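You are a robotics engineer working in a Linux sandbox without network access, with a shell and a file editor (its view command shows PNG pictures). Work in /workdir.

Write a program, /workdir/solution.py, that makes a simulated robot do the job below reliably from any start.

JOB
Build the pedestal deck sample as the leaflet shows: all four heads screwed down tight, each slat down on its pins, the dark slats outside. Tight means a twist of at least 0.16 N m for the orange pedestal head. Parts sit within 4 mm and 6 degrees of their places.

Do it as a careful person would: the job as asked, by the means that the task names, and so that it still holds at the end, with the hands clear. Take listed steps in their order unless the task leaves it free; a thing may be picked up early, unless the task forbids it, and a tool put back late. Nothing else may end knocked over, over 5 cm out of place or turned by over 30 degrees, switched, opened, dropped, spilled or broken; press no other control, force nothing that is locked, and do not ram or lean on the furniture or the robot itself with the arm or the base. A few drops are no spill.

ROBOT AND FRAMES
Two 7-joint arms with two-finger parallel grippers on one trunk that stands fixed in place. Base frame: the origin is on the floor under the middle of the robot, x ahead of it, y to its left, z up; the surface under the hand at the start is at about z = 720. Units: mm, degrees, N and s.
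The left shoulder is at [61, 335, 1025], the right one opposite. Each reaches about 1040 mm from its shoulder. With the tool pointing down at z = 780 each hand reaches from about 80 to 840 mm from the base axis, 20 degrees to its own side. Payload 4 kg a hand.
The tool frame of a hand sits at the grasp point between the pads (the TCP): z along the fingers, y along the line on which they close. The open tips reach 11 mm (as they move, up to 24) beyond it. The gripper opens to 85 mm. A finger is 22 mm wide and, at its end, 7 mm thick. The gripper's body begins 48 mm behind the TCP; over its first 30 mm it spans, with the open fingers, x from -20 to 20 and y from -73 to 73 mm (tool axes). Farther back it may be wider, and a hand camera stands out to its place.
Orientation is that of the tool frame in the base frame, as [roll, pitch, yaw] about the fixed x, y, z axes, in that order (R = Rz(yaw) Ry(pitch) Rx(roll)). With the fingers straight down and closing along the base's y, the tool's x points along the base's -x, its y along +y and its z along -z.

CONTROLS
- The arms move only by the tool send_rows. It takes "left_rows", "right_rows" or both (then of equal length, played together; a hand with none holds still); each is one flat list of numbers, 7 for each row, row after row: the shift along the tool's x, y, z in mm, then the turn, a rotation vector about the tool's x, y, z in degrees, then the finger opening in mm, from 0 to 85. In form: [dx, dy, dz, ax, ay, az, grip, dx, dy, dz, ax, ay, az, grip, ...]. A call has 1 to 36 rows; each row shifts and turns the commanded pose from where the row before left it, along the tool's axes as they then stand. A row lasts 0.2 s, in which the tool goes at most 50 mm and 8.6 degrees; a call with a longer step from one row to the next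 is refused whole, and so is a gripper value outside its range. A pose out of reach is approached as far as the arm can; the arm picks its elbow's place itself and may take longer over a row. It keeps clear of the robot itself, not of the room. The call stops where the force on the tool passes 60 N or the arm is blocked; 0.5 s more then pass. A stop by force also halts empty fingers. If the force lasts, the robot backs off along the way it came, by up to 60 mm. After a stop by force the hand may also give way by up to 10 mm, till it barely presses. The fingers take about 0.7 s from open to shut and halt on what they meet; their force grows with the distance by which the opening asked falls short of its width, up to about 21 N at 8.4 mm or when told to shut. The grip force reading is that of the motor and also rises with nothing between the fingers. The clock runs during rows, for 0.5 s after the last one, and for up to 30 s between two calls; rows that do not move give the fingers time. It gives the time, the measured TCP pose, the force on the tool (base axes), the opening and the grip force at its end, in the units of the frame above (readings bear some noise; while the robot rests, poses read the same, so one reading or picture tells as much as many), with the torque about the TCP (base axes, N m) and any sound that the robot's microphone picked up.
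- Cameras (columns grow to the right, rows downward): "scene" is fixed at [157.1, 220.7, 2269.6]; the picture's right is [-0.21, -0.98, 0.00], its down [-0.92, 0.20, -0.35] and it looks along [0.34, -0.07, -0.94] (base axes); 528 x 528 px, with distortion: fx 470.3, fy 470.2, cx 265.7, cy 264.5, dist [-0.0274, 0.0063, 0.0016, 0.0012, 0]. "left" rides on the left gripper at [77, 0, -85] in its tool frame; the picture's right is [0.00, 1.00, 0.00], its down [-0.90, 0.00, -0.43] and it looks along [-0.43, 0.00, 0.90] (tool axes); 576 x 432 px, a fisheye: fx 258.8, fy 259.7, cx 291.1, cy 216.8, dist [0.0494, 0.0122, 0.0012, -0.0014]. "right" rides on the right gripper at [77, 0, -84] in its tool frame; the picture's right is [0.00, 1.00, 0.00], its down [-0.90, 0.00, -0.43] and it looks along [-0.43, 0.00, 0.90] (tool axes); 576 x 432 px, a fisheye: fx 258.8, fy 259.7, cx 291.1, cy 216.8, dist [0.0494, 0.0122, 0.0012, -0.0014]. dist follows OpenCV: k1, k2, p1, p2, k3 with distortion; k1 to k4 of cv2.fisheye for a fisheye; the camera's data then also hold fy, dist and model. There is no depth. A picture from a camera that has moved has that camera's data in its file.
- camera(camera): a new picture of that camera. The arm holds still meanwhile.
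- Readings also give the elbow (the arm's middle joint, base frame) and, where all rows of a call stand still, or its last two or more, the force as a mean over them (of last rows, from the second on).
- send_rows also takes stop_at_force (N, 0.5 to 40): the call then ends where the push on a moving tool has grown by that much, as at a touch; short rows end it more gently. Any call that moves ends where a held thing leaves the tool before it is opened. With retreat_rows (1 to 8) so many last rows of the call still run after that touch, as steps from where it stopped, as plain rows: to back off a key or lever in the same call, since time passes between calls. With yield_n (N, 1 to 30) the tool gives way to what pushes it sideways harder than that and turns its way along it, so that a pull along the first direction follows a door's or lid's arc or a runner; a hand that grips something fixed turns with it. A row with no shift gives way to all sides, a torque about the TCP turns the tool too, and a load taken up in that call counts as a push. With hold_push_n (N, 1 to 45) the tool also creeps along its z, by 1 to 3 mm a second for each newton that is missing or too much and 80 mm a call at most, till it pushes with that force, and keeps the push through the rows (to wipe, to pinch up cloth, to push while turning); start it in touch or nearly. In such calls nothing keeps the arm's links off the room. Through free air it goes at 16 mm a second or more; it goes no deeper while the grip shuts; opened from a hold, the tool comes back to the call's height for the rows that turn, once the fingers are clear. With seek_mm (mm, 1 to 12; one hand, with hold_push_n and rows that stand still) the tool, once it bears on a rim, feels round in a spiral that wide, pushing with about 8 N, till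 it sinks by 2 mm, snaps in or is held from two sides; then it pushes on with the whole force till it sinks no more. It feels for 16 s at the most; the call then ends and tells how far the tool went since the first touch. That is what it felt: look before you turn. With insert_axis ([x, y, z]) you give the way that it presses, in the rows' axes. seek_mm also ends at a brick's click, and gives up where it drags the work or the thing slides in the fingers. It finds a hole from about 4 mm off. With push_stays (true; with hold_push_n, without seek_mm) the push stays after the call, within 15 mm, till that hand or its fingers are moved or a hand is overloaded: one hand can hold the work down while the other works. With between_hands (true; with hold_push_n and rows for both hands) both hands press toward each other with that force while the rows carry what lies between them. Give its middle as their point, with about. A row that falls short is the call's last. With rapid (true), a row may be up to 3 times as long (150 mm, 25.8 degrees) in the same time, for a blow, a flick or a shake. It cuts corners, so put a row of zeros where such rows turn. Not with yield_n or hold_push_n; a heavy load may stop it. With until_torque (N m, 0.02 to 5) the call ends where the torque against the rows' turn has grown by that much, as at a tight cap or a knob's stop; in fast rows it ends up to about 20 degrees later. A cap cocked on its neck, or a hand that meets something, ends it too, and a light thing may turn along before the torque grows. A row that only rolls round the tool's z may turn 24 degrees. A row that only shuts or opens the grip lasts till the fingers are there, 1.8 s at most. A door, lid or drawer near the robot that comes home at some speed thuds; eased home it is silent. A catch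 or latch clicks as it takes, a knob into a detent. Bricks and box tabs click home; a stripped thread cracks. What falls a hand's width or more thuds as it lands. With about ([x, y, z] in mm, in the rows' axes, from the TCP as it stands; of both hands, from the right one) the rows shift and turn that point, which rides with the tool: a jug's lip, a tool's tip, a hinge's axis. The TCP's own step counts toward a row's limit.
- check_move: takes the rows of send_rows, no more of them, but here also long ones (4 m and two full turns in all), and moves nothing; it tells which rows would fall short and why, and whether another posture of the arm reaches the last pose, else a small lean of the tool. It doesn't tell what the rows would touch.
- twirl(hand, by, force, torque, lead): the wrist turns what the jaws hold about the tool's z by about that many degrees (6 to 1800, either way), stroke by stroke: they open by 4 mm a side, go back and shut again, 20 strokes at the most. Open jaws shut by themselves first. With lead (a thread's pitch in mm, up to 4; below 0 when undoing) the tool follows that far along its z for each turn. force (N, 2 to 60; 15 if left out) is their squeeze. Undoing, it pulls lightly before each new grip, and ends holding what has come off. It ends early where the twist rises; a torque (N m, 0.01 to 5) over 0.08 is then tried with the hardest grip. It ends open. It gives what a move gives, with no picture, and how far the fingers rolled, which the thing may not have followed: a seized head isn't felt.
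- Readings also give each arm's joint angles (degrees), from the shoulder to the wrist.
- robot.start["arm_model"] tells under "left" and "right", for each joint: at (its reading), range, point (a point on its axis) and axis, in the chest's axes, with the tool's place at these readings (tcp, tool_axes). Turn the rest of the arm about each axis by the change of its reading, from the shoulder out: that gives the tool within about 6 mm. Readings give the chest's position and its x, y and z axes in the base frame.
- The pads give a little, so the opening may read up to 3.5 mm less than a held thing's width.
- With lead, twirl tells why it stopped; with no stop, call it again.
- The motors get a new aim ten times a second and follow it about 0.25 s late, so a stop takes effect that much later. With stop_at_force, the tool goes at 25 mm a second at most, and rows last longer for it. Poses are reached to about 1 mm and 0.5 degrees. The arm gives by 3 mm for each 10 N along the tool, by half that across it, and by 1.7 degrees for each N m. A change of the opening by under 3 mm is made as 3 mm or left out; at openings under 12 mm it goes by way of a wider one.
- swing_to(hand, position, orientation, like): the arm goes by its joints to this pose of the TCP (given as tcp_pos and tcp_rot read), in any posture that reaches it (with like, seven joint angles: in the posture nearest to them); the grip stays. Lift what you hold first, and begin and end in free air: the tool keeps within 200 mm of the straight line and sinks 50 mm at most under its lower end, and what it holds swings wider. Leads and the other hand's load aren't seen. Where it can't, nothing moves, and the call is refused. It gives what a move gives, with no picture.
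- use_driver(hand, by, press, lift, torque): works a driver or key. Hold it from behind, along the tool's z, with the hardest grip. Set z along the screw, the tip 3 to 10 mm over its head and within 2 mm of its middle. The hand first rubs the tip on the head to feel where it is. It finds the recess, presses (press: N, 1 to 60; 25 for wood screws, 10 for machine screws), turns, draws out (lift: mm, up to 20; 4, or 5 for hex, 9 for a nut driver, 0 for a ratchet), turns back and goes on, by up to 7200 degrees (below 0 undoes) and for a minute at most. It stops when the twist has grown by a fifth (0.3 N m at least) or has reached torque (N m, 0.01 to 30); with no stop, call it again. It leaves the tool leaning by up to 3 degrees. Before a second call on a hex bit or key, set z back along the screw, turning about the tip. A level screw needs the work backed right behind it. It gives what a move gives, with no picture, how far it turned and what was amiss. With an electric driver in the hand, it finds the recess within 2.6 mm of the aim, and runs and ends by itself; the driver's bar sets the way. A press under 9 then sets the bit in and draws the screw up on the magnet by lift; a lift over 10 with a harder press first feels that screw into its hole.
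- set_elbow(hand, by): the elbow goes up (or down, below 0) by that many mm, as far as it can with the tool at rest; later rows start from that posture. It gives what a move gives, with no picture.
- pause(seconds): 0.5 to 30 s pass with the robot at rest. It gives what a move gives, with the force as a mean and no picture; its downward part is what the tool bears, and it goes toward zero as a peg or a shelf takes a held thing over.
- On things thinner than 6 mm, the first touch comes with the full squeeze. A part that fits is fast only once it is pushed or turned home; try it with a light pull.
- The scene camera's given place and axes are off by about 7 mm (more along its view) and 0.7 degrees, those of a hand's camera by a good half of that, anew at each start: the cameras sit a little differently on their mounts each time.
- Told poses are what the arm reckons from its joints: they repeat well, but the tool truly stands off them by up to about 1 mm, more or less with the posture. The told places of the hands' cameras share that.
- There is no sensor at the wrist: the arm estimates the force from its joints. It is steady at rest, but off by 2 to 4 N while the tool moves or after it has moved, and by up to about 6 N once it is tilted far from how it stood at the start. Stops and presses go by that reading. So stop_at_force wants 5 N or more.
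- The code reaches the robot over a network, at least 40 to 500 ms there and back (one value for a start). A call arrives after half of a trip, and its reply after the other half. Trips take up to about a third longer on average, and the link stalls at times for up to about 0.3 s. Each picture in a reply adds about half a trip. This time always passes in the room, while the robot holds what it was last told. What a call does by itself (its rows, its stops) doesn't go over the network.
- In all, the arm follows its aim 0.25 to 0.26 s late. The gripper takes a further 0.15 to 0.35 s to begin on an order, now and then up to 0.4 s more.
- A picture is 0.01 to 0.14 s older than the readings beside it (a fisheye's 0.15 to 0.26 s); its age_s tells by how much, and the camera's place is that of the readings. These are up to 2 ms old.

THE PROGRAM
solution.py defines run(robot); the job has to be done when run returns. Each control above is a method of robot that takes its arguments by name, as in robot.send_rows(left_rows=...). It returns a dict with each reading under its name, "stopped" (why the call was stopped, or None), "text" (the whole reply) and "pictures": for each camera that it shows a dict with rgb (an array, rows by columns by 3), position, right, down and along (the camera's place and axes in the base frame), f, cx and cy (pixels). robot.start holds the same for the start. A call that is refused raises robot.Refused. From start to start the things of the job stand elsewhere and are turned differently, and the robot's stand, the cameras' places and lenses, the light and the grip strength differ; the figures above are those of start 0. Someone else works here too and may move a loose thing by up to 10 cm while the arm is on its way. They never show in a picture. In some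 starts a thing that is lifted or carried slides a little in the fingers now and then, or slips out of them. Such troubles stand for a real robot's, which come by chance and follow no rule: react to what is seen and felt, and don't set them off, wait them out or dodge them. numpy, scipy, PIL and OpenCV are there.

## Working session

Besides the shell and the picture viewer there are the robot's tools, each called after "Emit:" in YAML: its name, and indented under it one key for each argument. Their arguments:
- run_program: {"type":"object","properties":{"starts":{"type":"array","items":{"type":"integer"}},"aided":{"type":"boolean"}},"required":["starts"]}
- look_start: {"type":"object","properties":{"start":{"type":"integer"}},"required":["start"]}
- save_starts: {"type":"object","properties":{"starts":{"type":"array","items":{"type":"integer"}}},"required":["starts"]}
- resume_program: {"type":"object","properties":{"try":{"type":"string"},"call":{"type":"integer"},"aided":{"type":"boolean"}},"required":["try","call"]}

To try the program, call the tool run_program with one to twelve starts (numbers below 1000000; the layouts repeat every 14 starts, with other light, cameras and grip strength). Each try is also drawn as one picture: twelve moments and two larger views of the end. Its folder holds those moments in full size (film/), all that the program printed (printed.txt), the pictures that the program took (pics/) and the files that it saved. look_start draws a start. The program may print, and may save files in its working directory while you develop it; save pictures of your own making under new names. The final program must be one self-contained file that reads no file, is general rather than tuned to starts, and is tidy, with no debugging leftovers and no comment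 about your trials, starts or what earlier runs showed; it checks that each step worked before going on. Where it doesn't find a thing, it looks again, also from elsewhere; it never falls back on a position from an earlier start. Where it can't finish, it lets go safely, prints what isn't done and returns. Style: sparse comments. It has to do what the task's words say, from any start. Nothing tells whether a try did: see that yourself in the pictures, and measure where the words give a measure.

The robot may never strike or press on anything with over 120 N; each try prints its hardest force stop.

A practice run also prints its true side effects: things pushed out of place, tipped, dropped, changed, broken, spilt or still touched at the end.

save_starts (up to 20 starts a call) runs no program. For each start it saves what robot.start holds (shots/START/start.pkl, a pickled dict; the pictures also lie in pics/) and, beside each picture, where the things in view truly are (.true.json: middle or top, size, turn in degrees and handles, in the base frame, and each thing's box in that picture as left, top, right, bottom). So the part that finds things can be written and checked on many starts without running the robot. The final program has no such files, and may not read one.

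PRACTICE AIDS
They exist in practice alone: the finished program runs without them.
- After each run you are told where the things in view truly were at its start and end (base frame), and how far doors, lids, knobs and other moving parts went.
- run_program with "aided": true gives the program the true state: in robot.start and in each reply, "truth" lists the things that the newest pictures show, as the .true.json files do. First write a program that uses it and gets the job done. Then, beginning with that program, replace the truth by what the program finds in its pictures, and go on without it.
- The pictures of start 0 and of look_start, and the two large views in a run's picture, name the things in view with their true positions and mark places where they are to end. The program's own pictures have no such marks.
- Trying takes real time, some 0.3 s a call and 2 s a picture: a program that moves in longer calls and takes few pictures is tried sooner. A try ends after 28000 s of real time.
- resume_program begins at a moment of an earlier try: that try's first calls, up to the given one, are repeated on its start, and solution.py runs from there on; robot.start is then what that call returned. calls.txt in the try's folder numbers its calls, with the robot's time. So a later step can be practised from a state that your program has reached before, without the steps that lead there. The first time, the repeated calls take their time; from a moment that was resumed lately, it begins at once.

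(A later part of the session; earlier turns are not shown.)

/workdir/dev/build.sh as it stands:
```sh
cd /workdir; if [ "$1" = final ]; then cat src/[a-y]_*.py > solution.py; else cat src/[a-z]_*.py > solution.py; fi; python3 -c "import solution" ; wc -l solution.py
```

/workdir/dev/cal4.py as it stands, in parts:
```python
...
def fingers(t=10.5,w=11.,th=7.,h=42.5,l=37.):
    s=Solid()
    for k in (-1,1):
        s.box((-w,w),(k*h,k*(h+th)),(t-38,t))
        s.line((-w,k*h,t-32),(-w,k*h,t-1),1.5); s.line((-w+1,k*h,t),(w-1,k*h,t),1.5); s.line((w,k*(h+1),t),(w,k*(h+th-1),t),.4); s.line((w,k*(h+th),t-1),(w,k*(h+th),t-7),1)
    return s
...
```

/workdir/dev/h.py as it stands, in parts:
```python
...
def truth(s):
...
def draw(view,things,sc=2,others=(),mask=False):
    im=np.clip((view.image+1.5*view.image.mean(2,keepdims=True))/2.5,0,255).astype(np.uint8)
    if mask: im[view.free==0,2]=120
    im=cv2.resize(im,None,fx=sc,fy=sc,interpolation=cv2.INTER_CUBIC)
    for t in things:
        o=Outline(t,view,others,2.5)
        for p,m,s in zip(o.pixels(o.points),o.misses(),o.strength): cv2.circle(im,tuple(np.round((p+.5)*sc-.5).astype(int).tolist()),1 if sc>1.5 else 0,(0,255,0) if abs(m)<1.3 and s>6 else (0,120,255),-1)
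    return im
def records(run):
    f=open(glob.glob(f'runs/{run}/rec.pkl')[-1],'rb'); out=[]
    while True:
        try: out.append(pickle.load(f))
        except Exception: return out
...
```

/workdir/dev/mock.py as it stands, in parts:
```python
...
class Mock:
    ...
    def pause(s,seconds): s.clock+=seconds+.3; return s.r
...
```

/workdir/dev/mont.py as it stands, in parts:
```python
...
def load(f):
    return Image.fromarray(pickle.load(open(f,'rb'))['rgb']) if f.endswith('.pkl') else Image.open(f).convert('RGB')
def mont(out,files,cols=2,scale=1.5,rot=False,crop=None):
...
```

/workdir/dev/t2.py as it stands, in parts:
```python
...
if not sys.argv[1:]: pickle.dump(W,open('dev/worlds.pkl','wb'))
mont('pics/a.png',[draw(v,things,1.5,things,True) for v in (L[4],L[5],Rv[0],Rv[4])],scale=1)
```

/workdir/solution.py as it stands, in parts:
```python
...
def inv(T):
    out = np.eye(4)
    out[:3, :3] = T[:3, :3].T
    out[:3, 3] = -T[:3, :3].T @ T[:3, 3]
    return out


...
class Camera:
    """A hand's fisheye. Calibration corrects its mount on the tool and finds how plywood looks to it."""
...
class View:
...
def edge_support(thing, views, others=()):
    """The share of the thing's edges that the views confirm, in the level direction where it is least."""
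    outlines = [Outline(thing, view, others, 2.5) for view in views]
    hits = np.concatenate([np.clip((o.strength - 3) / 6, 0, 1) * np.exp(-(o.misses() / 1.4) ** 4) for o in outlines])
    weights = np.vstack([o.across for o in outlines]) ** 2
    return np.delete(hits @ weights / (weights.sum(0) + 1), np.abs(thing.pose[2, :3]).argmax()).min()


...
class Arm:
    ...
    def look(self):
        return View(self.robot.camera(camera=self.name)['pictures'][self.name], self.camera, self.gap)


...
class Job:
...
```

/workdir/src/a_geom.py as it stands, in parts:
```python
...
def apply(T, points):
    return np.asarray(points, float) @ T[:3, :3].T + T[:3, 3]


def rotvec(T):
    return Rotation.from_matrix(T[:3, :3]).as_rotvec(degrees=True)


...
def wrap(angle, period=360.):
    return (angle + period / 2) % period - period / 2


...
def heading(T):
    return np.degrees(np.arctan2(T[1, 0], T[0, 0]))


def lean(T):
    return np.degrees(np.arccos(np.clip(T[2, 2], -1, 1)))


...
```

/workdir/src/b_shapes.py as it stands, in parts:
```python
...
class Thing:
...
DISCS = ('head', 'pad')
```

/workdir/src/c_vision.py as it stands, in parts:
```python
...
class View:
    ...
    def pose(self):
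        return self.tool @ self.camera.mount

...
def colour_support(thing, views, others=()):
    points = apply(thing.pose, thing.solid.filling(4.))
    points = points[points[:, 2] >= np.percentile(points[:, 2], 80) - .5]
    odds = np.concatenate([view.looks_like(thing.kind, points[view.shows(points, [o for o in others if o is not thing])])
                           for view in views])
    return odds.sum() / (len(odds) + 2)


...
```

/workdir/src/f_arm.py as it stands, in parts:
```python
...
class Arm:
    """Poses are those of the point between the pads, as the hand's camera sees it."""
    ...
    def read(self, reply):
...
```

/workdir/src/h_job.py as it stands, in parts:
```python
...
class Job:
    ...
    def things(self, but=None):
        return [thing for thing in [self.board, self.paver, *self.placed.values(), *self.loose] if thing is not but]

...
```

View /workdir/start0/pics/000_scene.png

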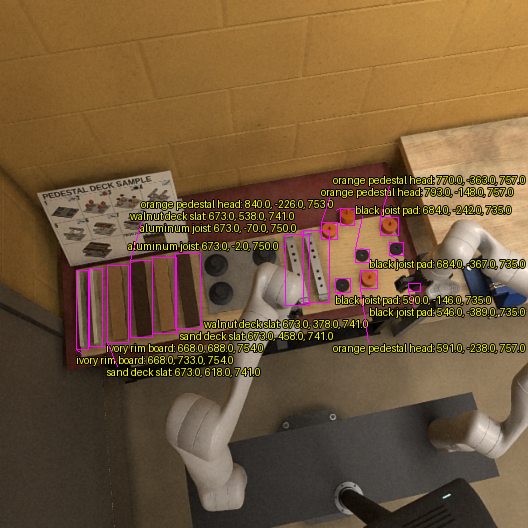

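```bash
cd /workdir; cat dev/mock.py; cat dev/mont.py; ls runs; ls runs/009_start15; python3 -c "
import json;d=json.load(open('shots/0/pics/000_scene.true.json'));print(d.keys());
for t in d['things'][:30]: print(t)" | cut -c1-330
```

```text
# kinematic mock: vision is replaced by the believed poses
exec(open('dev/h.py').read())
class Mock:
    class Refused(Exception): pass
    def __init__(s,n):
        s.start=pickle.load(open(f'shots/{n%14}/start.pkl','rb')); s.r=dict(s.start); s.T={}; s.clock=0; s.turn=0; s.pics=0; s.maxreach=0; s.maxroll=0
        for a in ('left','right'):
            T=shift(*s.r[a+'_tcp_pos']); T[:3,:3]=Rotation.from_euler('xyz',s.r[a+'_tcp_rot'],degrees=True).as_matrix(); s.T[a]=T
    def send_rows(s,left_rows=None,right_rows=None,**o):
        a='left' if left_rows else 'right'; rows=np.reshape(left_rows or right_rows,(-1,7)); arm=getattr(s.job,a); s.r['stopped']=None; k=3 if o.get('rapid') else 1
        assert len(rows)<=36 and np.linalg.norm(rows[:,:3],axis=1).max()<=50*k and np.linalg.norm(rows[:,3:6],axis=1).max()<=8.6*k,rows
        roll=arm.roll
        for r in rows:
            s.T[a]=s.T[a]@nudge(r); s.clock+=.2; st=arm.stretch(s.T[a]); s.maxreach=max(s.maxreach,np.linalg.norm(st))
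            roll=arm.coordinates(s.T[a],roll)[6]-arm.bearing(arm.shoulder+st)
            if s.clock>20: s.maxroll=max(s.maxroll,abs(roll))
            if 'until_torque' in o:
                s.turn+=np.linalg.norm(r[3:6])
                if s.turn>1075: s.r['stopped']='torque'; s.turn=0; break
        s.r[a+'_torque']=[0,0,.4*bool(s.r['stopped'])]; s.clock+=.8
        s.r[a+'_joint angles']=[0]*6+[roll*arm.roll_sign]
        s.r[a+'_finger_gap']=rows[-1,6] or s.width
        s.r[a+'_tcp_pos']=s.T[a][:3,3]; s.r[a+'_tcp_rot']=Rotation.from_matrix(s.T[a][:3,:3]).as_euler('xyz',degrees=True); return s.r
    def pause(s,seconds): s.clock+=seconds+.3; return s.r
def look(self): self.robot.pics+=1
Arm.look=look
Job.still_there=lambda *a:True; Job.measure_hold=Job.track_deck=lambda *a:None
def best_fit(part,views,others,starts,*a): part.pose=starts[0]; return 1
_pick=Job.pick
def pick(self,arm,part,c):
    self.robot.width=c.grip.width; g=_pick(self,arm,part,c); print(' %s%s%.0f/%.0f'%(arm.name[0].upper(),part.kind[:2],180-lean(arm.pose),c.rise),end=''); return g
Job.pick=pick
_lg=Job.let_go
def let_go(self,arm,*a):
    if arm.load and lean(arm.load.pose)>.5: print(' lean%.0f'%lean(arm.load.pose),end='')
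    if arm.load and arm.load.pose[2,3]<740: print('>(%.0f,%.0f)'%tuple(arm.load.pose[:2,3]),end='')
    _lg(self,arm,*a)
Job.let_go=let_go
def world(n):
    r=Mock(n); job=r.job=Job(r); dx=50*(n%14==1); job.paver=Thing('paver',shift(688+dx,183,731)); job.board=Thing('board',shift(668+dx,182,720)); job.room=Thing('room',job.board.pose)
    job.loose=truth(n); ter=Terrain([job.board])
    for t in job.loose:
        t.pose[2,3]=731
        if t.tilt>2:
            t.pose=min(ter.tippings(t),key=lambda p:abs(lean(p)-t.tilt))
    job.racks=[Thing('rack',p.pose) for p in job.loose if p.kind=='rim']
    for a in job.arms: a.move(a.rest)
    return r,job
if __name__=='__main__':
  for n in (map(int,sys.argv[1:]) if sys.argv[1:] else range(14)):
    r,job=world(n); t=time.time(); print(n,end='')
    for st in STEPS:
        if not job.do(st): print('FAIL',st); break
    print(' | clock %.0f pics %d reach %.0f roll %.0f cpu %.0f'%(r.clock,r.pics,r.maxreach,r.maxroll,time.time()-t))
import sys,pickle
from PIL import Image
def load(f):
    return Image.fromarray(pickle.load(open(f,'rb'))['rgb']) if f.endswith('.pkl') else Image.open(f).convert('RGB')
def mont(out,files,cols=2,scale=1.5,rot=False,crop=None):
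    ims=[load(f) if isinstance(f,str) else Image.fromarray(f) for f in files]
    if crop: ims=[i.crop(crop) for i in ims]
    if rot: ims=[i.rotate(180) for i in ims]
    ims=[i.resize((int(i.width*scale),int(i.height*scale)),Image.LANCZOS) for i in ims]
    w=max(i.width for i in ims);h=max(i.height for i in ims)
    m=Image.new('RGB',(w*min(cols,len(ims)),h*((len(ims)+cols-1)//cols)))
    for k,i in enumerate(ims): m.paste(i,(k%cols*w,k//cols*h))
    m.save(out)
002_start13
003_start2
004_start2
005_start2
006_start0
006_start1
006_start12
006_start13
006_start4
007_start2
008_start2
009_start15
009_start17
009_start19
009_start20
009_start23
009_start24
009_start25
009_start26
calls.txt
dbg.txt
film
film.png
pics
printed.txt
rec.pkl
solution.py
dict_keys(['time_s', 'things'])
{'name': 'black joist pad', 'centre': [590.0, -146.0, 735.0], 'size': [48.0, 48.0, 8.0], 'yaw': -101.0, 'tilt': 0, 'foot_top_z': [731.0, 739.0], 'box': [335, 278, 350, 292]}
{'name': 'black joist pad', 'centre': [684.0, -367.0, 735.0], 'size': [48.0, 48.0, 8.0], 'yaw': 20.0, 'tilt': 0, 'foot_top_z': [731.0, 739.0], 'box': [389, 242, 403, 255]}
{'name': 'black joist pad', 'centre': [684.0, -242.0, 735.0], 'size': [48.0, 48.0, 8.0], 'yaw': 112.0, 'tilt': 0, 'foot_top_z': [731.0, 739.0], 'box': [355, 249, 369, 262]}
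{'name': 'black joist pad', 'centre': [546.0, -389.0, 735.0], 'size': [48.0, 48.0, 8.0], 'yaw': 103.0, 'tilt': 28, 'foot_top_z': [718.0, 751.0], 'box': [408, 283, 420, 291]}
{'name': 'aluminum joist', 'centre': [673.0, -2.0, 750.0], 'size': [30.0, 254.0, 38.0], 'yaw': -90.0, 'tilt': 0, 'foot_top_z': [731.0, 769.0], 'box': [285, 234, 309, 305]}
{'name': 'ivory rim board', 'centre': [668.0, 688.0, 754.0], 'size': [260.0, 12.0, 47.0], 'yaw': 0.0, 'tilt': 0, 'foot_top_z': [731.0, 778.0], 'box': [89, 268, 102, 346]}
{'name': 'aluminum joist', 'centre': [673.0, -70.0, 750.0], 'size': [30.0, 254.0, 38.0], 'yaw': -90.0, 'tilt': 0, 'foot_top_z': [731.0, 769.0], 'box': [303, 230, 329, 302]}
{'name': 'ivory rim board', 'centre': [668.0, 733.0, 754.0], 'size': [260.0, 12.0, 47.0], 'yaw': 0.0, 'tilt': 0, 'foot_top_z': [731.0, 778.0], 'box': [76, 270, 88, 349]}
{'name': 'walnut deck slat', 'centre': [673.0, 378.0, 741.0], 'size': [260.0, 48.0, 20.0], 'yaw': 0.0, 'tilt': 0, 'foot_top_z': [731.0, 751.0], 'box': [175, 253, 200, 328]}
{'name': 'sand deck slat', 'centre': [673.0, 458.0, 741.0], 'size': [260.0, 48.0, 20.0], 'yaw': 0.0, 'tilt': 0, 'foot_top_z': [731.0, 751.0], 'box': [152, 257, 176, 333]}
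{'name': 'sand deck slat', 'centre': [673.0, 618.0, 741.0], 'size': [260.0, 48.0, 20.0], 'yaw': 0.0, 'tilt': 0, 'foot_top_z': [731.0, 751.0], 'box': [107, 265, 128, 342]}
{'name': 'walnut deck slat', 'centre': [673.0, 538.0, 741.0], 'size': [260.0, 48.0, 20.0], 'yaw': 0.0, 'tilt': 0, 'foot_top_z': [731.0, 751.0], 'box': [130, 260, 152, 337]}
{'name': 'orange pedestal head', 'centre': [840.0, -226.0, 753.0], 'size': [54.0, 54.0, 52.0], 'yaw': -180.0, 'tilt': 17, 'foot_top_z': [720.0, 786.0], 'box': [340, 208, 354, 225]}
{'name': 'orange pedestal head', 'centre': [591.0, -238.0, 757.0], 'size': [54.0, 54.0, 52.0], 'yaw': -159.0, 'tilt': 0, 'foot_top_z': [731.0, 783.0], 'box': [360, 270, 377, 288]}
{'name': 'orange pedestal head', 'centre': [793.0, -148.0, 757.0], 'size': [54.0, 54.0, 52.0], 'yaw': 145.0, 'tilt': 0, 'foot_top_z': [731.0, 783.0], 'box': [321, 222, 337, 239]}
{'name': 'orange pedestal head', 'centre': [770.0, -363.0, 757.0], 'size': [54.0, 54.0, 52.0], 'yaw': -47.0, 'tilt': 0, 'foot_top_z': [731.0, 783.0], 'box': [380, 217, 398, 235]}
```

```bash
cd /workdir; cat > src/z_debug.py <<'EOF'


# ---------------------------------------------------------------- development only
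import pickle, time, traceback, base64
np.set_printoptions(precision=2, suppress=True, linewidth=200)
SNAP = None
HOOK = None
class Rec:
    def __init__(s, r):
        s.r = r; s.start = r.start; s.f = open('rec.pkl', 'wb'); s.put('start', {}, r.start); s.Refused = r.Refused; s.n = 0; s.clock = 0; s.last = r.start; s.truth = []
    def put(s, *a): pickle.dump(a, s.f); s.f.flush()
    def __getattr__(s, n):
        def f(**k):
            s.n += 1
            try: o = getattr(s.r, n)(**k)
            except s.Refused as e: s.put(n, k, {'refused': str(e)}); raise
            s.put(n, k, o); s.clock = o.get('clock', s.clock); s.last = o
            if n == 'camera': s.truth = o.get('truth') or []
            return o
        return f
def snapshot(job):
    st = {k: v for k, v in ROB.start.items() if k not in ('pictures', 'text', 'truth')}
    st['pictures'] = {c: {k: v for k, v in p.items() if k != 'rgb'} for c, p in ROB.start['pictures'].items()}
    T = lambda t: (t.kind, t.pose.tolist())
    return dict(start=st, paver=T(job.paver), board=T(job.board), loose=[T(t) for t in job.loose], racks=[T(t) for t in job.racks], placed={k: T(t) for k, t in job.placed.items()}, lost=[T(t) for t in job.lost],
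                arms=[(a.fingers.tolist(), a.grip, a.camera.mount.tolist(), a.camera.plywood.tolist()) for a in job.arms])
def restore(job, S):
    T = lambda t: Thing(t[0], np.array(t[1]))
    job.paver, job.board = T(S['paver']), T(S['board']); job.room = Thing('room', job.board.pose)
    job.loose, job.racks, job.lost = ([T(t) for t in S[k]] for k in ('loose', 'racks', 'lost')); job.placed = {k: T(t) for k, t in S['placed'].items()}
    for a, (f, g, m, p) in zip(job.arms, S['arms']): a.fingers, a.grip, a.camera.mount, a.camera.plywood = np.array(f), g, np.array(m), np.array(p)
_run = run
def run(robot):
    global ROB
    ROB = robot if hasattr(type(robot), 'replay') else Rec(robot)
    if SNAP:
        S = pickle.loads(base64.b64decode(SNAP)); ROB.start = S['start']; del STEPS[:STEPS.index(S['step'])]
        if S.get('count'): del STEPS[S['count']:]
        def survey(job):
            restore(job, S); r = ROB.pause(seconds=.5)
            for a in job.arms: a.read(r)
            if HOOK: HOOK(job)
        Job.survey = survey
    try: _run(ROB)
    except Exception: print(traceback.format_exc())
    print('END clock', ROB.clock, 'cpu', round(time.process_time()))
DBG = open('dbg.txt', 'w')
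def log(*a): print('#%d t%.0f' % (ROB.n, ROB.clock), *a, flush=True, file=DBG)
NAMES = {'black': 'pad', 'orang': 'head', 'alumi': 'joist', 'ivory': 'rim', 'sand ': 'sand', 'walnu': 'walnut', 'pedes': 'paver'}
def err(t):
    c = apply(t.pose, (t.solid.low + t.solid.high) / 2); s = '%s at %s yaw %.1f lean %.1f' % (t.kind, c.round(1), heading(t.pose), lean(t.pose))
    tr = ROB.truth['things'] if isinstance(ROB.truth, dict) else ROB.truth
    same = [x for x in tr if NAMES.get(x['name'][:5]) == t.kind]
    if not same: return s
    x = min(same, key=lambda x: np.linalg.norm(x['centre'] - c))
    return s + ' | err %s yaw %.1f tilt %s' % ((c - x['centre']).round(1), 0 if t.kind in DISCS else wrap(heading(t.pose) - x['yaw'] - 90 * (t.kind == 'joist'), 180), x['tilt'])
_send = Arm.send
def send(self, poses, **o):
    r = _send(self, poses, **o); L = ROB.last
    sound = [l for l in L.get('text', '').split('\n') if 'sound' in l.lower() or 'heard' in l.lower()]
    log('   ', self.name[0], len(poses), 'to', poses[-1][:3, 3].round(1), 'err', (self.pose[:3, 3] - poses[-1][:3, 3]).round(1), np.linalg.norm(rotvec(inv(self.pose) @ poses[-1])).round(1),
        'gap', self.gap, 'F', L[self.name + '_wrist_force'], 'j', np.round(L[self.name + '_joint angles']).astype(int)[[2, 3, 5, 6]], *(['Tz', self.torque[2]] if 'until_torque' in o else []), *(['STOP', r] if r else []), *sound)
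    return r
Arm.send = send
def wrapm(cls, name, after):
    old = getattr(cls, name)
    def f(self, *a, **k):
        try: r = old(self, *a, **k)
        except Trouble as e:
            if not hasattr(e, 'logged'): log('!!', name, e); e.logged = 1
            raise
        if after: log(' ', name, after(self, r, *a))
        return r
    setattr(cls, name, f)
_bf = best_fit
def best_fit(part, *a, **k):
    global MERIT, BEFORE
    BEFORE = part.pose; MERIT = _bf(part, *a, **k); return MERIT
def change(p): return 'merit %.2f moved %s %s; %s' % (MERIT, (p.pose[:3, 3] - BEFORE[:3, 3]).round(1), rotvec(inv(BEFORE) @ p.pose).round(1), err(p))
wrapm(Job, 'still_there', lambda j, r, p, *a: change(p))
wrapm(Job, 'measure_hold', lambda j, r, arm, *a: change(arm.load))
wrapm(Job, 'inspect', lambda j, r, p, *a: '%s %s' % (np.round(r, 1), change(p)))
wrapm(Job, 'track_deck', lambda j, r, *a: '%s %.2f' % (j.paver.pose[:3, 3].round(1), heading(j.paver.pose)))
wrapm(Job, 'take_stock', lambda j, r, *a: '\n' + '\n'.join('      ' + err(t) for t in j.loose if t.kind in a[1]))
wrapm(Arm, 'twist', lambda j, r, *a: round(r, 2))
for n in ('pick', 'insert', 'screw', 'fit_part', 'set_down', 'press', 'search', 'travel'): wrapm(Job, n, None if n == 'travel' else lambda *a: 'done')
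_do = Job.do
def do(self, step):
    log('STEP', step); pickle.dump(dict(snapshot(self), step=step, call=ROB.n), open('snap%02d.pkl' % ALLSTEPS.index(step), 'wb')); return _do(self, step)
Job.do = do; ALLSTEPS = list(STEPS)
EOF
sh dev/build.sh; cat runs/009_start15/calls.txt | head -8; python3 - <<'EOF'
exec(open('/workdir/dev/h.py').read())
r=records('009_start15'); print(r[1][2]['text']); print(r[1][2].keys()); print(r[2][2].keys())
EOF
```

```text
1476 solution.py
1 2.9 s send_rows
2 2.9 s camera
3 6.2 s send_rows
4 6.2 s camera
5 9.7 s send_rows
6 9.8 s camera
7 13.4 s send_rows
8 13.5 s camera
clock: 2.9
left_tcp_pos: [749.6, 198.0, 905.0]
left_tcp_rot: [-178.1, 2.3, -147.2]
left_wrist_force: [0.9, 0.6, -0.8]
left_torque: [-0.16, 0.14, 0.07]
left_finger_gap: 85.1
left_gripper_force: 0.1
left_joint angles: [5.7, 63.8, -24.6, 28.6, 22.5, 86.9, 130.1]
left_elbow: [435.0, 298.9, 1213.2]
right_tcp_pos: [427.3, -171.9, 1077.9]
right_tcp_rot: [180.0, 0.1, 179.8]
right_wrist_force: [-0.5, 0.9, 1.2]
right_torque: [-0.09, -0.11, -0.18]
right_finger_gap: 85.1
right_gripper_force: 0.0
right_joint angles: [-11.5, 17.7, -47.4, 85.6, 13.1, 82.4, 143.6]
right_elbow: [179.1, -362.2, 1427.1]
left joints allow a turn about the tool's z of: [50.0, -320.0]
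chest position: [-0.2, 0.1, 1024.8]
chest axes: [[1.0, 0.0, 0.0], [0.0, 1.0, 0.0], [0.0, 0.0, 1.0]]
dict_keys(['stopped', 'text', 'clock', 'left_tcp_pos', 'left_tcp_rot', 'left_wrist_force', 'left_torque', 'left_finger_gap', 'left_gripper_force', 'left_joint angles', 'left_elbow', 'right_tcp_pos', 'right_tcp_rot', 'right_wrist_force', 'right_torque', 'right_finger_gap', 'right_gripper_force', 'right_joint angles', 'right_elbow', "left joints allow a turn about the tool's z of", 'chest position', 'chest axes', 'truth', 'pictures'])
dict_keys(['stopped', 'text', 'taken', 'truth', 'pictures'])
```

Emit:
run_program:
  starts: [0,1,12,13]
  aided: true

```text
start 0: the program ran to its end; ended at 832 s after 377 calls; force stops 0; side effects: none; picture: runs/010_start0/film.png
truly, at the start (base frame, mm): black joist pad middle [590.0, -146.0, 735.0], turned -101.0 degrees; black joist pad middle [684.0, -367.0, 735.0], turned 20.0 degrees; black joist pad middle [684.0, -242.0, 735.0], turned 112.0 degrees; black joist pad middle [546.0, -389.0, 735.0], turned 103.0 degrees; aluminum joist middle [673.0, -2.0, 750.0], turned -90.0 degrees; ivory rim board middle [668.0, 688.0, 754.0], turned 0.0 degrees; aluminum joist middle [673.0, -70.0, 750.0], turned -90.0 degrees; ivory rim board middle [668.0, 733.0, 754.0], turned 0.0 degrees; walnut deck slat middle [673.0, 378.0, 741.0], turned 0.0 degrees; sand deck slat middle [673.0, 458.0, 741.0], turned 0.0 degrees; sand deck slat middle [673.0, 618.0, 741.0], turned 0.0 degrees; walnut deck slat middle [673.0, 538.0, 741.0], turned 0.0 degrees; orange pedestal head middle [840.0, -226.0, 753.0], turned -180.0 degrees; orange pedestal head middle [591.0, -238.0, 757.0], turned -159.0 degrees; orange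 pedestal head middle [793.0, -148.0, 757.0], turned 145.0 degrees; orange pedestal head middle [770.0, -363.0, 757.0], turned -47.0 degrees
truly, at the end (base frame, mm): black joist pad middle [590.0, -146.0, 735.0], turned -101.0 degrees; black joist pad middle [684.0, -367.0, 735.0], turned 20.0 degrees; black joist pad middle [684.0, -242.0, 735.0], turned 112.0 degrees; black joist pad middle [546.0, -391.0, 734.0], turned 104.0 degrees; aluminum joist middle [673.0, -2.0, 750.0], turned -90.0 degrees; ivory rim board middle [668.0, 688.0, 754.0], turned 0.0 degrees; aluminum joist middle [673.0, -70.0, 750.0], turned -90.0 degrees; ivory rim board middle [668.0, 733.0, 754.0], turned 0.0 degrees; walnut deck slat middle [673.0, 378.0, 741.0], turned 0.0 degrees; sand deck slat middle [673.0, 458.0, 741.0], turned 0.0 degrees; sand deck slat middle [673.0, 618.0, 741.0], turned 0.0 degrees; walnut deck slat middle [673.0, 538.0, 741.0], turned 0.0 degrees; orange pedestal head middle [86.0, 179.0, 72.0], turned 49.0 degrees; orange pedestal head middle [737.0, 266.0, 782.0], turned -136.0 degrees; orange pedestal head middle [633.0, 170.0, 771.0], turned -171.0 degrees; orange pedestal head middle [737.0, 96.0, 782.0], turned -53.0 degrees
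Trying again: a head does not sit in the fingers as it did.
Trying again: a head does not sit in the fingers as it did.
Trying again: a head does not sit in the fingers as it did.
Trying again: a head does not sit in the fingers as it did.
Trying again: the left arm did not get there (stopped in row 13 (left hand): the held thing left the tool; the commanded pose is now the measured one).
Trying again: a head left the fingers.
Trying again: a head does not sit in the fingers as it did.
Trying again: no way was found to take a head.
Trying again: no way was found to take a head.
Trying again: no way was found to take a head.
Trying again: no way was found to take a head.
Trying again: no way was found to take a head.
Not done: head, head, pad, pad, pad, pad, joist, joist, rim, rim, sand, sand, walnut, walnut
END clock 831.8 cpu 82

start 1: the program ran to its end; ended at 275 s after 142 calls; force stops 0; side effects: none; picture: runs/010_start1/film.png
truly, at the start (base frame, mm): black joist pad middle [728.0, -315.0, 735.0], turned 145.0 degrees; black joist pad middle [770.0, -396.0, 732.0], turned 159.0 degrees; black joist pad middle [831.0, -278.0, 735.0], turned -157.0 degrees; black joist pad middle [590.0, -384.0, 735.0], turned 66.0 degrees; aluminum joist middle [739.0, -18.0, 750.0], turned -92.0 degrees; ivory rim board middle [718.0, 688.0, 754.0], turned 0.0 degrees; aluminum joist middle [723.0, -70.0, 750.0], turned -90.0 degrees; ivory rim board middle [718.0, 733.0, 754.0], turned 0.0 degrees; walnut deck slat middle [676.0, 386.0, 741.0], turned 0.0 degrees; sand deck slat middle [723.0, 458.0, 741.0], turned 0.0 degrees; sand deck slat middle [723.0, 618.0, 741.0], turned 0.0 degrees; walnut deck slat middle [723.0, 538.0, 741.0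], turned 0.0 degrees; orange pedestal head middle [549.0, 8.0, 754.0], turned -51.0 degrees; orange pedestal head middle [583.0, -177.0, 757.0], turned 158.0 degrees; orange pedestal head middle [552.0, 100.0, 755.0], turned 175.0 degrees; orange pedestal head middle [678.0, -208.0, 757.0], turned 5.0 degrees
truly, at the end (base frame, mm): black joist pad middle [728.0, -315.0, 735.0], turned 145.0 degrees; black joist pad middle [831.0, -278.0, 735.0], turned -157.0 degrees; black joist pad middle [590.0, -384.0, 735.0], turned 66.0 degrees; aluminum joist middle [739.0, -18.0, 750.0], turned -92.0 degrees; ivory rim board middle [718.0, 688.0, 754.0], turned 0.0 degrees; aluminum joist middle [723.0, -70.0, 750.0], turned -90.0 degrees; ivory rim board middle [718.0, 733.0, 754.0], turned 0.0 degrees; walnut deck slat middle [676.0, 387.0, 741.0], turned 1.0 degrees; sand deck slat middle [723.0, 458.0, 741.0], turned 0.0 degrees; sand deck slat middle [723.0, 618.0, 741.0], turned 0.0 degrees; walnut deck slat middle [723.0, 538.0, 741.0], turned 0.0 degrees; orange pedestal head middle [608.0, -141.0, 757.0], turned 31.0 degrees; orange pedestal head middle [739.0, 345.0, 752.0], turned -134.0 degrees; orange pedestal head middle [552.0, 100.0, 754.0], turned 175.0 degrees; orange pedestal head middle [678.0, -208.0, 757.0], turned 5.0 degrees; vice screw bar middle [408.0, -580.0, 926.0], turned to -0.0 degrees (shut 0.0, open 200.0)
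truly, parts that move: vice screw bar turns from 0 (shut) to 200 (open) degrees: -0 at the start, -0 to -0 on the way, -0 at the end
Trying again: a head does not sit in the fingers as it did.
Trying again: a head does not sit in the fingers as it did.
Trying again: a head does not sit in the fingers as it did.
Trying again: the left arm did not get there (stopped in row 13 (left hand): the held thing left the tool; the commanded pose is now the measured one).
Trying again: a head does not sit right.
Trying again: a head does not sit in the fingers as it did.
Trying again: a head does not sit in the fingers as it did.
Trying again: a head does not sit in the fingers as it did.
Not done: head, head, head, head, pad, pad, pad, pad, joist, joist, rim, rim, sand, sand, walnut, walnut
END clock 275.1 cpu 27

start 12: the program ran to its end; ended at 583 s after 296 calls; force stops 0; side effects: none; picture: runs/010_start12/film.png
truly, at the start (base frame, mm): black joist pad middle [554.0, -331.0, 735.0], turned -19.0 degrees; black joist pad middle [699.0, -373.0, 735.0], turned -75.0 degrees; black joist pad middle [789.0, -336.0, 735.0], turned 128.0 degrees; black joist pad middle [830.0, -187.0, 732.0], turned -165.0 degrees; aluminum joist middle [833.0, -12.0, 749.0], turned -92.0 degrees; ivory rim board middle [668.0, 688.0, 754.0], turned 0.0 degrees; aluminum joist middle [673.0, -70.0, 750.0], turned -90.0 degrees; ivory rim board middle [668.0, 733.0, 754.0], turned 0.0 degrees; walnut deck slat middle [673.0, 378.0, 741.0], turned 0.0 degrees; sand deck slat middle [673.0, 458.0, 741.0], turned 0.0 degrees; sand deck slat middle [673.0, 618.0, 741.0], turned 0.0 degrees; walnut deck slat middle [673.0, 538.0, 741.0], turned 0.0 degrees;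 orange pedestal head middle [573.0, -152.0, 757.0], turned 180.0 degrees; orange pedestal head middle [556.0, -242.0, 757.0], turned 24.0 degrees; orange pedestal head middle [716.0, -140.0, 757.0], turned -179.0 degrees; orange pedestal head middle [668.0, -242.0, 757.0], turned 180.0 degrees
truly, at the end (base frame, mm): black joist pad middle [554.0, -331.0, 735.0], turned -19.0 degrees; black joist pad middle [699.0, -373.0, 735.0], turned -75.0 degrees; black joist pad middle [789.0, -336.0, 735.0], turned 128.0 degrees; black joist pad middle [831.0, -186.0, 732.0], turned -165.0 degrees; aluminum joist middle [833.0, -12.0, 749.0], turned -92.0 degrees; ivory rim board middle [668.0, 688.0, 754.0], turned 0.0 degrees; aluminum joist middle [673.0, -70.0, 750.0], turned -90.0 degrees; ivory rim board middle [668.0, 733.0, 754.0], turned 0.0 degrees; walnut deck slat middle [670.0, 396.0, 741.0], turned -1.0 degrees; sand deck slat middle [673.0, 458.0, 741.0], turned 0.0 degrees; sand deck slat middle [673.0, 618.0, 741.0], turned 0.0 degrees; walnut deck slat middle [673.0, 538.0, 741.0], turned 0.0 degrees; orange pedestal head middle [708.0, 316.0, 782.0], turned 178.0 degrees; orange pedestal head middle [699.0, 146.0, 782.0], turned 21.0 degrees; orange pedestal head middle [716.0, -140.0, 757.0], turned -179.0 degrees; orange pedestal head middle [668.0, -242.0, 757.0], turned 180.0 degrees
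Trying again: a head is not where it was.
Trying again: a head does not sit in the fingers as it did.
Trying again: a head is not screwed down.
Trying again: a head is not screwed down.
Trying again: a head is not screwed down.
Trying again: a head is not screwed down.
Trying again: a head is not screwed down.
Trying again: a head is not screwed down.
Trying again: a head is not screwed down.
Trying again: a head is not screwed down.
Not done: head, head, head, pad, pad, pad, pad, joist, joist, rim, rim, sand, sand, walnut, walnut
END clock 582.5 cpu 25

start 13: the program ran to its end; ended at 340 s after 152 calls; force stops 0; side effects: none; picture: runs/010_start13/film.png
truly, at the start (base frame, mm): black joist pad middle [548.0, -318.0, 735.0], turned 41.0 degrees; black joist pad middle [757.0, -391.0, 734.0], turned -111.0 degrees; black joist pad middle [829.0, -270.0, 733.0], turned 16.0 degrees; black joist pad middle [518.0, -155.0, 735.0], turned -89.0 degrees; aluminum joist middle [720.0, 2.0, 750.0], turned 92.0 degrees; ivory rim board middle [668.0, 688.0, 754.0], turned 0.0 degrees; aluminum joist middle [683.0, -66.0, 750.0], turned 89.0 degrees; ivory rim board middle [668.0, 733.0, 754.0], turned 0.0 degrees; walnut deck slat middle [526.0, 262.0, 741.0], turned 86.0 degrees; sand deck slat middle [673.0, 458.0, 741.0], turned 0.0 degrees; sand deck slat middle [673.0, 618.0, 741.0], turned 0.0 degrees; walnut deck slat middle [673.0, 538.0, 741.0], turned 0.0 degrees; orange pedestal head middle [525.0, 61.0, 757.0], turned -67.0 degrees; orange pedestal head middle [527.0, -227.0, 757.0], turned 108.0 degrees; orange pedestal head middle [700.0, -229.0, 757.0], turned -34.0 degrees; orange pedestal head middle [553.0, -406.0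, 752.0], turned -66.0 degrees
truly, at the end (base frame, mm): black joist pad middle [548.0, -318.0, 735.0], turned 41.0 degrees; black joist pad middle [518.0, -155.0, 735.0], turned -89.0 degrees; aluminum joist middle [720.0, 2.0, 750.0], turned 92.0 degrees; ivory rim board middle [668.0, 688.0, 754.0], turned 0.0 degrees; aluminum joist middle [683.0, -66.0, 750.0], turned 89.0 degrees; ivory rim board middle [668.0, 733.0, 754.0], turned 0.0 degrees; walnut deck slat middle [526.0, 262.0, 741.0], turned 86.0 degrees; sand deck slat middle [673.0, 458.0, 741.0], turned 0.0 degrees; sand deck slat middle [673.0, 618.0, 741.0], turned 0.0 degrees; walnut deck slat middle [673.0, 538.0, 741.0], turned 0.0 degrees; orange pedestal head middle [742.0, 378.0, 757.0], turned -68.0 degrees; orange pedestal head middle [527.0, -227.0, 757.0], turned 108.0 degrees; orange pedestal head middle [700.0, -229.0, 757.0], turned -34.0 degrees; orange pedestal head middle [553.0, -406.0, 752.0], turned -66.0 degrees; vice screw bar middle [358.0, -580.0, 926.0], turned to -0.0 degrees (shut 0.0, open 200.0); vice jaw middle [433.0, -580.0, 950.0], slid to -0.0 (shut 0.0, open 80.0)
truly, parts that move: vice screw bar turns from 0 (shut) to 200 (open) degrees: -0 at the start, -0 to -0 on the way, -0 at the end; vice jaw slides from 0 (shut) to 80 (open) mm: -0 at the start, -0 to -0 on the way, -0 at the end
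Trying again: a head does not sit in the fingers as it did.
Trying again: a head does not sit in the fingers as it did.
Trying again: a head does not sit in the fingers as it did.
Trying again: a head does not sit in the fingers as it did.
Trying again: a head does not sit in the fingers as it did.
Trying again: a head does not sit in the fingers as it did.
Trying again: a head does not sit in the fingers as it did.
Trying again: a head does not sit in the fingers as it did.
Not done: head, head, head, head, pad, pad, pad, pad, joist, joist, rim, rim, sand, sand, walnut, walnut
END clock 340.0 cpu 26
```

```bash
cd /workdir; head -90 runs/010_start13/dbg.txt | cut -c1-220
```

```text
#1 t3     l 7 to [713.2 196.3 893.9] err [ 0.2  0.3 -0.7] 0.1 gap 85.1 F [1.4, 0.9, -0.5] j [-26  40  83 128]
#3 t7     l 13 to [682.7 206.3 873.9] err [ 0.2 -0.7 -0.2] 0.5 gap 85.1 F [1.4, 1.0, -0.4] j [-6 38 90 48]
#5 t12     l 14 to [668.8 173.7 873.9] err [0.  0.7 0.7] 0.3 gap 85.1 F [1.5, 0.5, 0.1] j [ 10  70  57 -37]
#7 t17     l 15 to [701.3 159.9 873.9] err [ 0.1  0.2 -0.6] 0.1 gap 85.1 F [0.9, 0.4, -0.8] j [  16   66   61 -100]
#9 t20     l 9 to [680.6 488.3 933.9] err [-0.6 -0.6 -0.2] 0.4 gap 85.1 F [0.9, 0.6, -0.7] j [ 23  47  84 -74]
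#11 t24     l 10 to [656.3 661.  913.9] err [-0.4  0.4 -0.4] 0.4 gap 85.1 F [0.4, -0.1, 0.1] j [10 31 89  3]
#13 t28     l 12 to [ 299.8  370.1 1014.7] err [-0.3 -1.8 -1.8] 0.3 gap 85.1 F [1.1, 0.7, 0.5] j [ -1 119  67   9]
#14 t31     r 6 to [ 694.1 -256.4  933.9] err [ 0.1 -0.3  0.1] 0.0 gap 85.1 F [0.0, 1.1, 0.0] j [-44  46  87 135]
#16 t35     r 11 to [ 684.7 -291.2  923.9] err [-0.1 -0.4 -0.3] 0.1 gap 85.1 F [0.1, -0.5, -0.2] j [-30  52  80  60]
#18 t39     r 11 to [ 706.  -245.7  923.9] err [-0.4  0.4  0.1] 0.2 gap 85.1 F [-0.2, -1.1, 0.6] j [-12  43  83 -15]
#20 t43     r 11 to [ 648.6 -251.9  923.9] err [ 0.2 -0.1  0.3] 0.3 gap 85.1 F [0.9, 0.9, -0.4] j [  4  63  73 -91]
#22 t46     r 7 to [664.4  -2.9 903.9] err [-0.4  0.2  0.8] 0.3 gap 85.1 F [0.1, -1.0, -0.5] j [   3   29   89 -101]
#24 t50     r 11 to [627.   59.4 893.9] err [ 0.   0.1 -0.3] 0.3 gap 85.1 F [1.9, -0.9, -0.1] j [ -8  29  88 -28]
#26 t55     r 14 to [ 299.8 -369.9 1014.7] err [-2.5  0.8 -1.2] 0.4 gap 85.1 F [1.6, 0.7, -0.1] j [  1 119  67   9]
#26 t55   take_stock 
      head at [ 526.2 -227.3  756.3] yaw 0.0 lean 0.0 | err [-0.8 -0.3 -0.7] yaw 0.0 tilt 0
      head at [ 699.3 -229.2  755.9] yaw 0.0 lean 0.0 | err [-0.7 -0.2 -1.1] yaw 0.0 tilt 0
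      head at [ 552.3 -406.1  751.6] yaw 0.2 lean 16.4 | err [-0.7 -0.1 -0.4] yaw 0.0 tilt 16
      head at [524.8  60.1 756.1] yaw 0.0 lean 0.0 | err [-0.2 -0.9 -0.9] yaw 0.0 tilt 0
      sand at [673.5 456.7 740.1] yaw 0.1 lean 0.1 | err [ 0.5 -1.3 -0.9] yaw 0.1 tilt 0
      sand at [672.4 616.2 739.3] yaw -0.0 lean 0.0 | err [-0.6 -1.8 -1.7] yaw -0.0 tilt 0
      walnut at [525.1 261.1 739.7] yaw 86.1 lean 0.1 | err [-0.9 -0.9 -1.3] yaw 0.1 tilt 0
      walnut at [673.2 536.8 739. ] yaw 0.1 lean 0.1 | err [ 0.2 -1.2 -2. ] yaw 0.1 tilt 0
      rim at [667.6 686.  753.8] yaw 0.0 lean 0.3 | err [-0.4 -2.  -0.2] yaw 0.0 tilt 0
      rim at [667.4 731.8 753.9] yaw -0.0 lean 0.1 | err [-0.6 -1.2 -0.1] yaw -0.0 tilt 0
      joist at [719.8   1.3 749.6] yaw 2.0 lean 0.1 | err [-0.2 -0.7 -0.4] yaw -0.0 tilt 0
      joist at [682.2 -66.4 750. ] yaw -0.6 lean 0.1 | err [-0.8 -0.4 -0. ] yaw 0.4 tilt 0
      pad at [ 547.2 -318.2  734.3] yaw 0.0 lean 0.0 | err [-0.8 -0.2 -0.7] yaw 0.0 tilt 0
      pad at [ 517.2 -155.1  734.9] yaw 0.0 lean 0.0 | err [-0.8 -0.1 -0.1] yaw 0.0 tilt 0
      pad at [ 756.  -390.8  732.7] yaw 0.7 lean 25.4 | err [-1.   0.2 -1.3] yaw 0.0 tilt 25
      pad at [ 829.  -269.9  731.7] yaw -0.3 lean 23.5 | err [-0.   0.1 -1.3] yaw 0.0 tilt 23
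#26 t55 STEP ('head', 52.0, 85.0)
#27 t72     l 11 to [524.8  60.1 821.2] err [1.2 0.9 0.6] 0.1 gap 69.3 F [0.1, 2.1, -1.2] j [-10  84  52 -37]
#28 t72   still_there merit 0.88 moved [-0.2 -0.4 -0.3] [ 0. -0.  0.]; head at [524.6  59.7 755.8] yaw 0.0 lean 0.0 | err [-0.4 -1.3 -1.2] yaw 0.0 tilt 0
#29 t77     l 16 to [524.6  59.7 755.9] err [ 0.2  0.2 -0.8] 0.1 gap 69.3 F [0.6, 0.9, 1.0] j [ -9  86  44 -38]
#30 t77   still_there merit 0.74 moved [ 0.  -0.2 -0.2] [-0.  0. -0.]; head at [524.6  59.5 755.6] yaw 0.0 lean 0.1 | err [-0.4 -1.5 -1.4] yaw 0.0 tilt 0
#31 t80     l 2 to [524.8  59.9 755.1] err [-0.  -0.1  0.5] 0.2 gap 53.5 F [1.4, 0.8, 0.8] j [ -9  86  44 -38]
#32 t82     l 5 to [524.8  59.8 771.6] err [-0.1 -1.1  0.5] 0.1 gap 53.5 F [1.0, -0.3, -0.9] j [ -9  86  46 -38]
#32 t82   pick done
#33 t85     l 10 to [740.2 266.9 824.6] err [-1.   1.3 -0.2] 0.5 gap 53.5 F [0.6, 0.6, -0.4] j [-9 41 75 -9]
#34 t85 !! measure_hold a head does not sit in the fingers as it did
#35 t88     l 5 to [741.9 379.8 796.6] err [ 0.2 -0.  -0.3] 0.4 gap 53.5 F [1.0, 0.6, -0.9] j [-9 41 74  1]
#36 t93     l 18 to [741.9 379.8 754.6] err [ 0.6 -0.7  1.1] 0.3 gap 53.5 F [1.8, 0.9, 3.3] j [-11  43  69   0]
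#37 t95     l 2 to [742.5 379.1 755.7] err [-0.1  0.1 -2.2] 0.1 gap 67.7 F [0.9, 0.5, -0.6] j [-11  43  68   0]
#38 t97     l 4 to [742.4 379.4 808.5] err [-0.4 -0.4  1.3] 0.1 gap 67.7 F [2.1, -0.1, -0.3] j [-11  41  74   0]
#39 t99     l 4 to [717.4 377.3 930.6] err [ 0.3  0.1 -1.2] 0.1 gap 67.7 F [1.2, 0.7, -0.5] j [-10  39  86  -3]
#41 t103     l 10 to [732.1 401.9 930.6] err [-0.1  0.2  0.3] 0.4 gap 67.7 F [0.8, 0.4, -1.8] j [-20  31  90  66]
#42 t103   take_stock 
      head at [ 526.2 -227.3  756.3] yaw 0.0 lean 0.0 | err [-0.8 -0.3 -0.7] yaw 0.0 tilt 0
      head at [ 699.3 -229.2  755.9] yaw 0.0 lean 0.0 | err [-0.7 -0.2 -1.1] yaw 0.0 tilt 0
      head at [ 552.3 -406.1  751.6] yaw 0.2 lean 16.4 | err [-0.7 -0.1 -0.4] yaw 0.0 tilt 16
      head at [742.7 377.2 756.2] yaw 0.0 lean 0.0 | err [ 0.7 -0.8 -0.8] yaw 0.0 tilt 0
#42 t103   search done
#43 t107     l 9 to [742.7 377.2 821.2] err [-1.  -0.6 -1.1] 0.4 gap 67.7 F [-0.2, -0.1, 0.2] j [-11  39  76   0]
#44 t107   still_there merit 0.81 moved [-0.1 -0.1 -0.2] [ 0. -0.  0.]; head at [742.5 377.  755.9] yaw 0.0 lean 0.0 | err [ 0.5 -1.  -1.1] yaw 0.0 tilt 0
#45 t112     l 15 to [742.5 377.  756. ] err [0.5 0.7 0.6] 0.2 gap 67.7 F [1.9, 0.1, 0.4] j [-10  42  69   0]
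#46 t112   still_there merit 0.66 moved [-0.2 -0.2 -0.2] [-0. -0. -0.]; head at [742.3 376.8 755.7] yaw 0.0 lean 0.1 | err [ 0.3 -1.2 -1.3] yaw 0.0 tilt 0
#47 t115     l 2 to [743.  377.7 756.6] err [ 0.1 -0.   0.5] 0.1 gap 53.5 F [2.1, 0.1, 0.2] j [-10  42  69   0]
#48 t117     l 5 to [743.1 377.7 773.1] err [0.  0.1 0. ] 0.0 gap 53.5 F [0.6, 1.4, -2.2] j [-10  42  71   0]
#48 t117   pick done
#49 t120     l 6 to [740.8 266.9 826.1] err [-0.5 -0.6 -0.7] 0.3 gap 53.5 F [1.9, -0.1, -0.3] j [-10  40  76  -9]
#50 t120 !! measure_hold a head does not sit in the fingers as it did
#51 t124     l 5 to [742.5 379.8 798.1] err [-0.5  0.8  0.5] 0.3 gap 53.5 F [1.4, 0.5, -0.9] j [-9 41 73  0]
#52 t128     l 18 to [742.5 379.8 756.1] err [-0.7  0.3  1. ] 0.2 gap 53.5 F [0.2, 0.1, 3.9] j [-9 43 69  1]
#53 t130     l 2 to [741.8 380.1 757. ] err [ 0.  -0.1 -1.2] 0.0 gap 68.6 F [1.5, -0.2, 1.0] j [-9 43 69  1]
#54 t132     l 4 to [741.8 380.  810.8] err [ 0.6 -0.2  0.4] 0.1 gap 68.6 F [1.1, 0.7, -0.8] j [-9 40 75  1]
#55 t134     l 4 to [716.1 378.3 930.6] err [-0.9  0.3  0. ] 0.3 gap 68.6 F [2.2, 0.1, 0.1] j [-9 40 85 -3]
#57 t138     l 10 to [730.8 402.9 930.6] err [ 0.7 -0.3 -0.5] 0.1 gap 68.6 F [0.6, 0.9, -0.3] j [-19  31  90  67]
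#58 t138   take_stock 
      head at [ 526.2 -227.3  756.3] yaw 0.0 lean 0.0 | err [-0.8 -0.3 -0.7] yaw 0.0 tilt 0
      head at [ 699.3 -229.2  755.9] yaw 0.0 lean 0.0 | err [-0.7 -0.2 -1.1] yaw 0.0 tilt 0
      head at [ 552.3 -406.1  751.6] yaw 0.2 lean 16.4 | err [-0.7 -0.1 -0.4] yaw 0.0 tilt 16
      head at [740.9 378.1 756.2] yaw 0.0 lean 0.0 | err [-0.1 -0.9 -0.8] yaw 0.0 tilt 0
#58 t138   search done
#59 t142     l 9 to [740.9 378.1 821.2] err [-0.6  0.  -0.1] 0.5 gap 68.6 F [1.3, 0.9, -0.1] j [-10  40  76   1]
#60 t142   still_there merit 0.83 moved [-0.1 -0.1 -0.2] [-0. -0.  0.]; head at [740.8 378.  755.9] yaw 0.0 lean 0.0 | err [-0.2 -1.  -1.1] yaw 0.0 tilt 0
#61 t147     l 16 to [740.8 378.  756. ] err [0.3 0.7 0. ] 0.3 gap 68.6 F [1.8, 0.6, 0.7] j [-10  44  68   0]
#62 t147   still_there merit 0.68 moved [-0.1 -0.1 -0.3] [-0.  -0.1 -0. ]; head at [740.6 377.9 755.6] yaw 0.0 lean 0.1 | err [-0.4 -1.1 -1.4] yaw 0.0 tilt 0
#63 t150     l 2 to [741.1 378.7 756. ] err [0.1 0.  0.4] 0.0 gap 53.5 F [1.6, 0.4, 0.6] j [-10  44  68   0]
#64 t152     l 5 to [741.2 378.7 772.4] err [-0.  -0.6 -0.3] 0.1 gap 53.5 F [0.6, 0.0, -2.4] j [-10  43  70   0]
#64 t152   pick done
#65 t154     l 6 to [740.6 266.9 825.4] err [-0.3  0.1 -0.2] 0.1 gap 53.5 F [1.6, 0.8, -1.2] j [-9 40 76 -9]
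#66 t154 !! measure_hold a head does not sit in the fingers as it did
#67 t158     l 5 to [742.3 379.8 797.4] err [-0.3  0.5 -0.6] 0.1 gap 53.5 F [0.7, 0.6, -0.5] j [-9 41 73  1]
#68 t162     l 18 to [742.3 379.8 755.4] err [ 0.1 -0.2  0.8] 0.1 gap 53.5 F [1.8, -0.4, 1.5] j [-8 43 69  1]
#69 t164     l 2 to [742.4 379.6 756.2] err [0. 0. 0.] 0.0 gap 68.6 F [1.9, -0.3, 1.3] j [-8 43 69  1]
#70 t166     l 4 to [742.4 379.6 811.2] err [0.4 0.2 1.3] 0.1 gap 68.6 F [1.4, 1.4, -0.9] j [-8 40 75  1]
#71 t168     l 4 to [716.9 377.8 930.6] err [-0.4  0.4  0.1] 0.3 gap 68.6 F [1.3, 1.4, -0.1] j [-10  40  85  -3]
#73 t172     l 10 to [731.6 402.4 930.6] err [ 0.9  0.1 -0.8] 0.1 gap 68.6 F [1.0, 0.4, -0.8] j [-20  31  90  67]
#74 t172   take_stock 
```

```bash
cd /workdir; cat > dev/rp.py <<'EOF'
# python3 dev/rp.py RUN... : replays a run with its own solution.py and saves the state at each picture in cases.pkl
import sys,os,pickle,glob,tempfile,inspect
import numpy as np
def replay(run):
    d=os.path.abspath(glob.glob(f'/workdir/runs/{run}')[-1]); f=open(d+'/rec.pkl','rb'); rec=[]
    while True:
        try: rec.append(pickle.load(f))
        except Exception: break
    class End(BaseException): pass
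    class R:
        replay=1
        class Refused(Exception): pass
        def __init__(s): s.start=s.last=rec[0][2]; s.n=0; s.clock=0; s.truth=[]
        def __getattr__(s,n):
            def f(**k):
                s.n+=1
                if s.n>=len(rec) or rec[s.n][0]!=n: print('diverged at',s.n); raise End
                o=rec[s.n][2]
                if 'refused' in o: raise s.Refused(o['refused'])
                s.clock=o.get('clock',s.clock); s.last=o
                if n=='camera': s.truth=o.get('truth') or []
                return o
            return f
    os.chdir(tempfile.mkdtemp()); G={'__name__':'sol'}; exec(compile(open(d+'/solution.py').read(),'sol','exec'),G)
    cases={}; J=[]; init=G['Job'].__init__; look=G['Arm'].look
    def i2(s,r): init(s,r); J.append(s)
    def l2(s,*a,**k):
        v=look(s,*a,**k); j=J[0]; fr=sys._getframe(1)
        if j.board:
            part=fr.f_locals.get('part') or s.load
            cases[G['ROB'].n]=dict(who=fr.f_code.co_name,arm=s.name,pic=G['ROB'].last['pictures'][s.name],gap=s.gap,cam=dict(vars(s.camera)),pose=s.pose,fingers=s.fingers,truth=G['ROB'].truth,
              part=part and (part.kind,part.pose),held=bool(s.load),others=[(t.kind,t.pose) for t in j.things(part)],seat=fr.f_locals.get('seat'))
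        return v
    G['Job'].__init__=i2; G['Arm'].look=l2; G['print']=lambda *a,**k:None
    try: G['run'](R())
    except End: pass
    pickle.dump(cases,open(d+'/cases.pkl','wb')); print(run,len(cases))
for r in sys.argv[1:]: replay(r)
EOF
cat >> dev/h.py <<'EOF'

class Case: pass
@functools.lru_cache(None)
def _cases(run): return pickle.load(open(glob.glob(f'runs/{run}/cases.pkl')[-1],'rb'))
def case(run,n):
    d=_cases(run)[n]; c=Case(); c.__dict__.update(d); cam=Camera.__new__(Camera); cam.__dict__.update(d['cam']); c.run=run; c.n=n
    c.view=View(d['pic'],cam,d['gap']); c.part=d['part'] and Thing(*d['part']); c.others=[Thing(*o) for o in d['others']]; return c
def cases(runs,who=None,kind=None):
    for p in sorted(glob.glob(f'runs/{runs}/cases.pkl')):
        run=p.split('/')[1]
        for n,d in _cases(run).items():
            if (not who or d['who'] in who) and (not kind or d['part'] and d['part'][0] in kind): yield case(run,n)
def terr(c,t=None):
    t=t or c.part; m=apply(t.pose,(t.solid.low+t.solid.high)/2); same=[x for x in c.truth if NAMES.get(x['name'][:5])==t.kind]
    if not same: return None
    x=min(same,key=lambda x:np.linalg.norm(x['centre']-m)); return np.r_[m-x['centre'],0 if t.kind in DISCS else wrap(heading(t.pose)-x['yaw']-90*(t.kind=='joist'),180),lean(t.pose),x['tilt']].round(1)
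EOF
(python3 dev/rp.py 010_start0 010_start1 & python3 dev/rp.py 010_start12 010_start13; wait)
python3 - <<'EOF'
exec(open('dev/h.py').read())
c=case('010_start13',34); c2=case('010_start13',30)
print(edge_support(c.part,[c.view]),colour_support(c.part,[c.view]),terr(c))
mont('pics/a.png',[draw(c.view,[c.part],mask=True),draw(c2.view,[c2.part])],scale=.8)
EOF
```

```text
010_start12 26
010_start13 38
010_start0 73
010_start1 36
[0.26 0.13] 0.9322237 [-0.   1.2 -1.6  0.   0.5  1. ]
```

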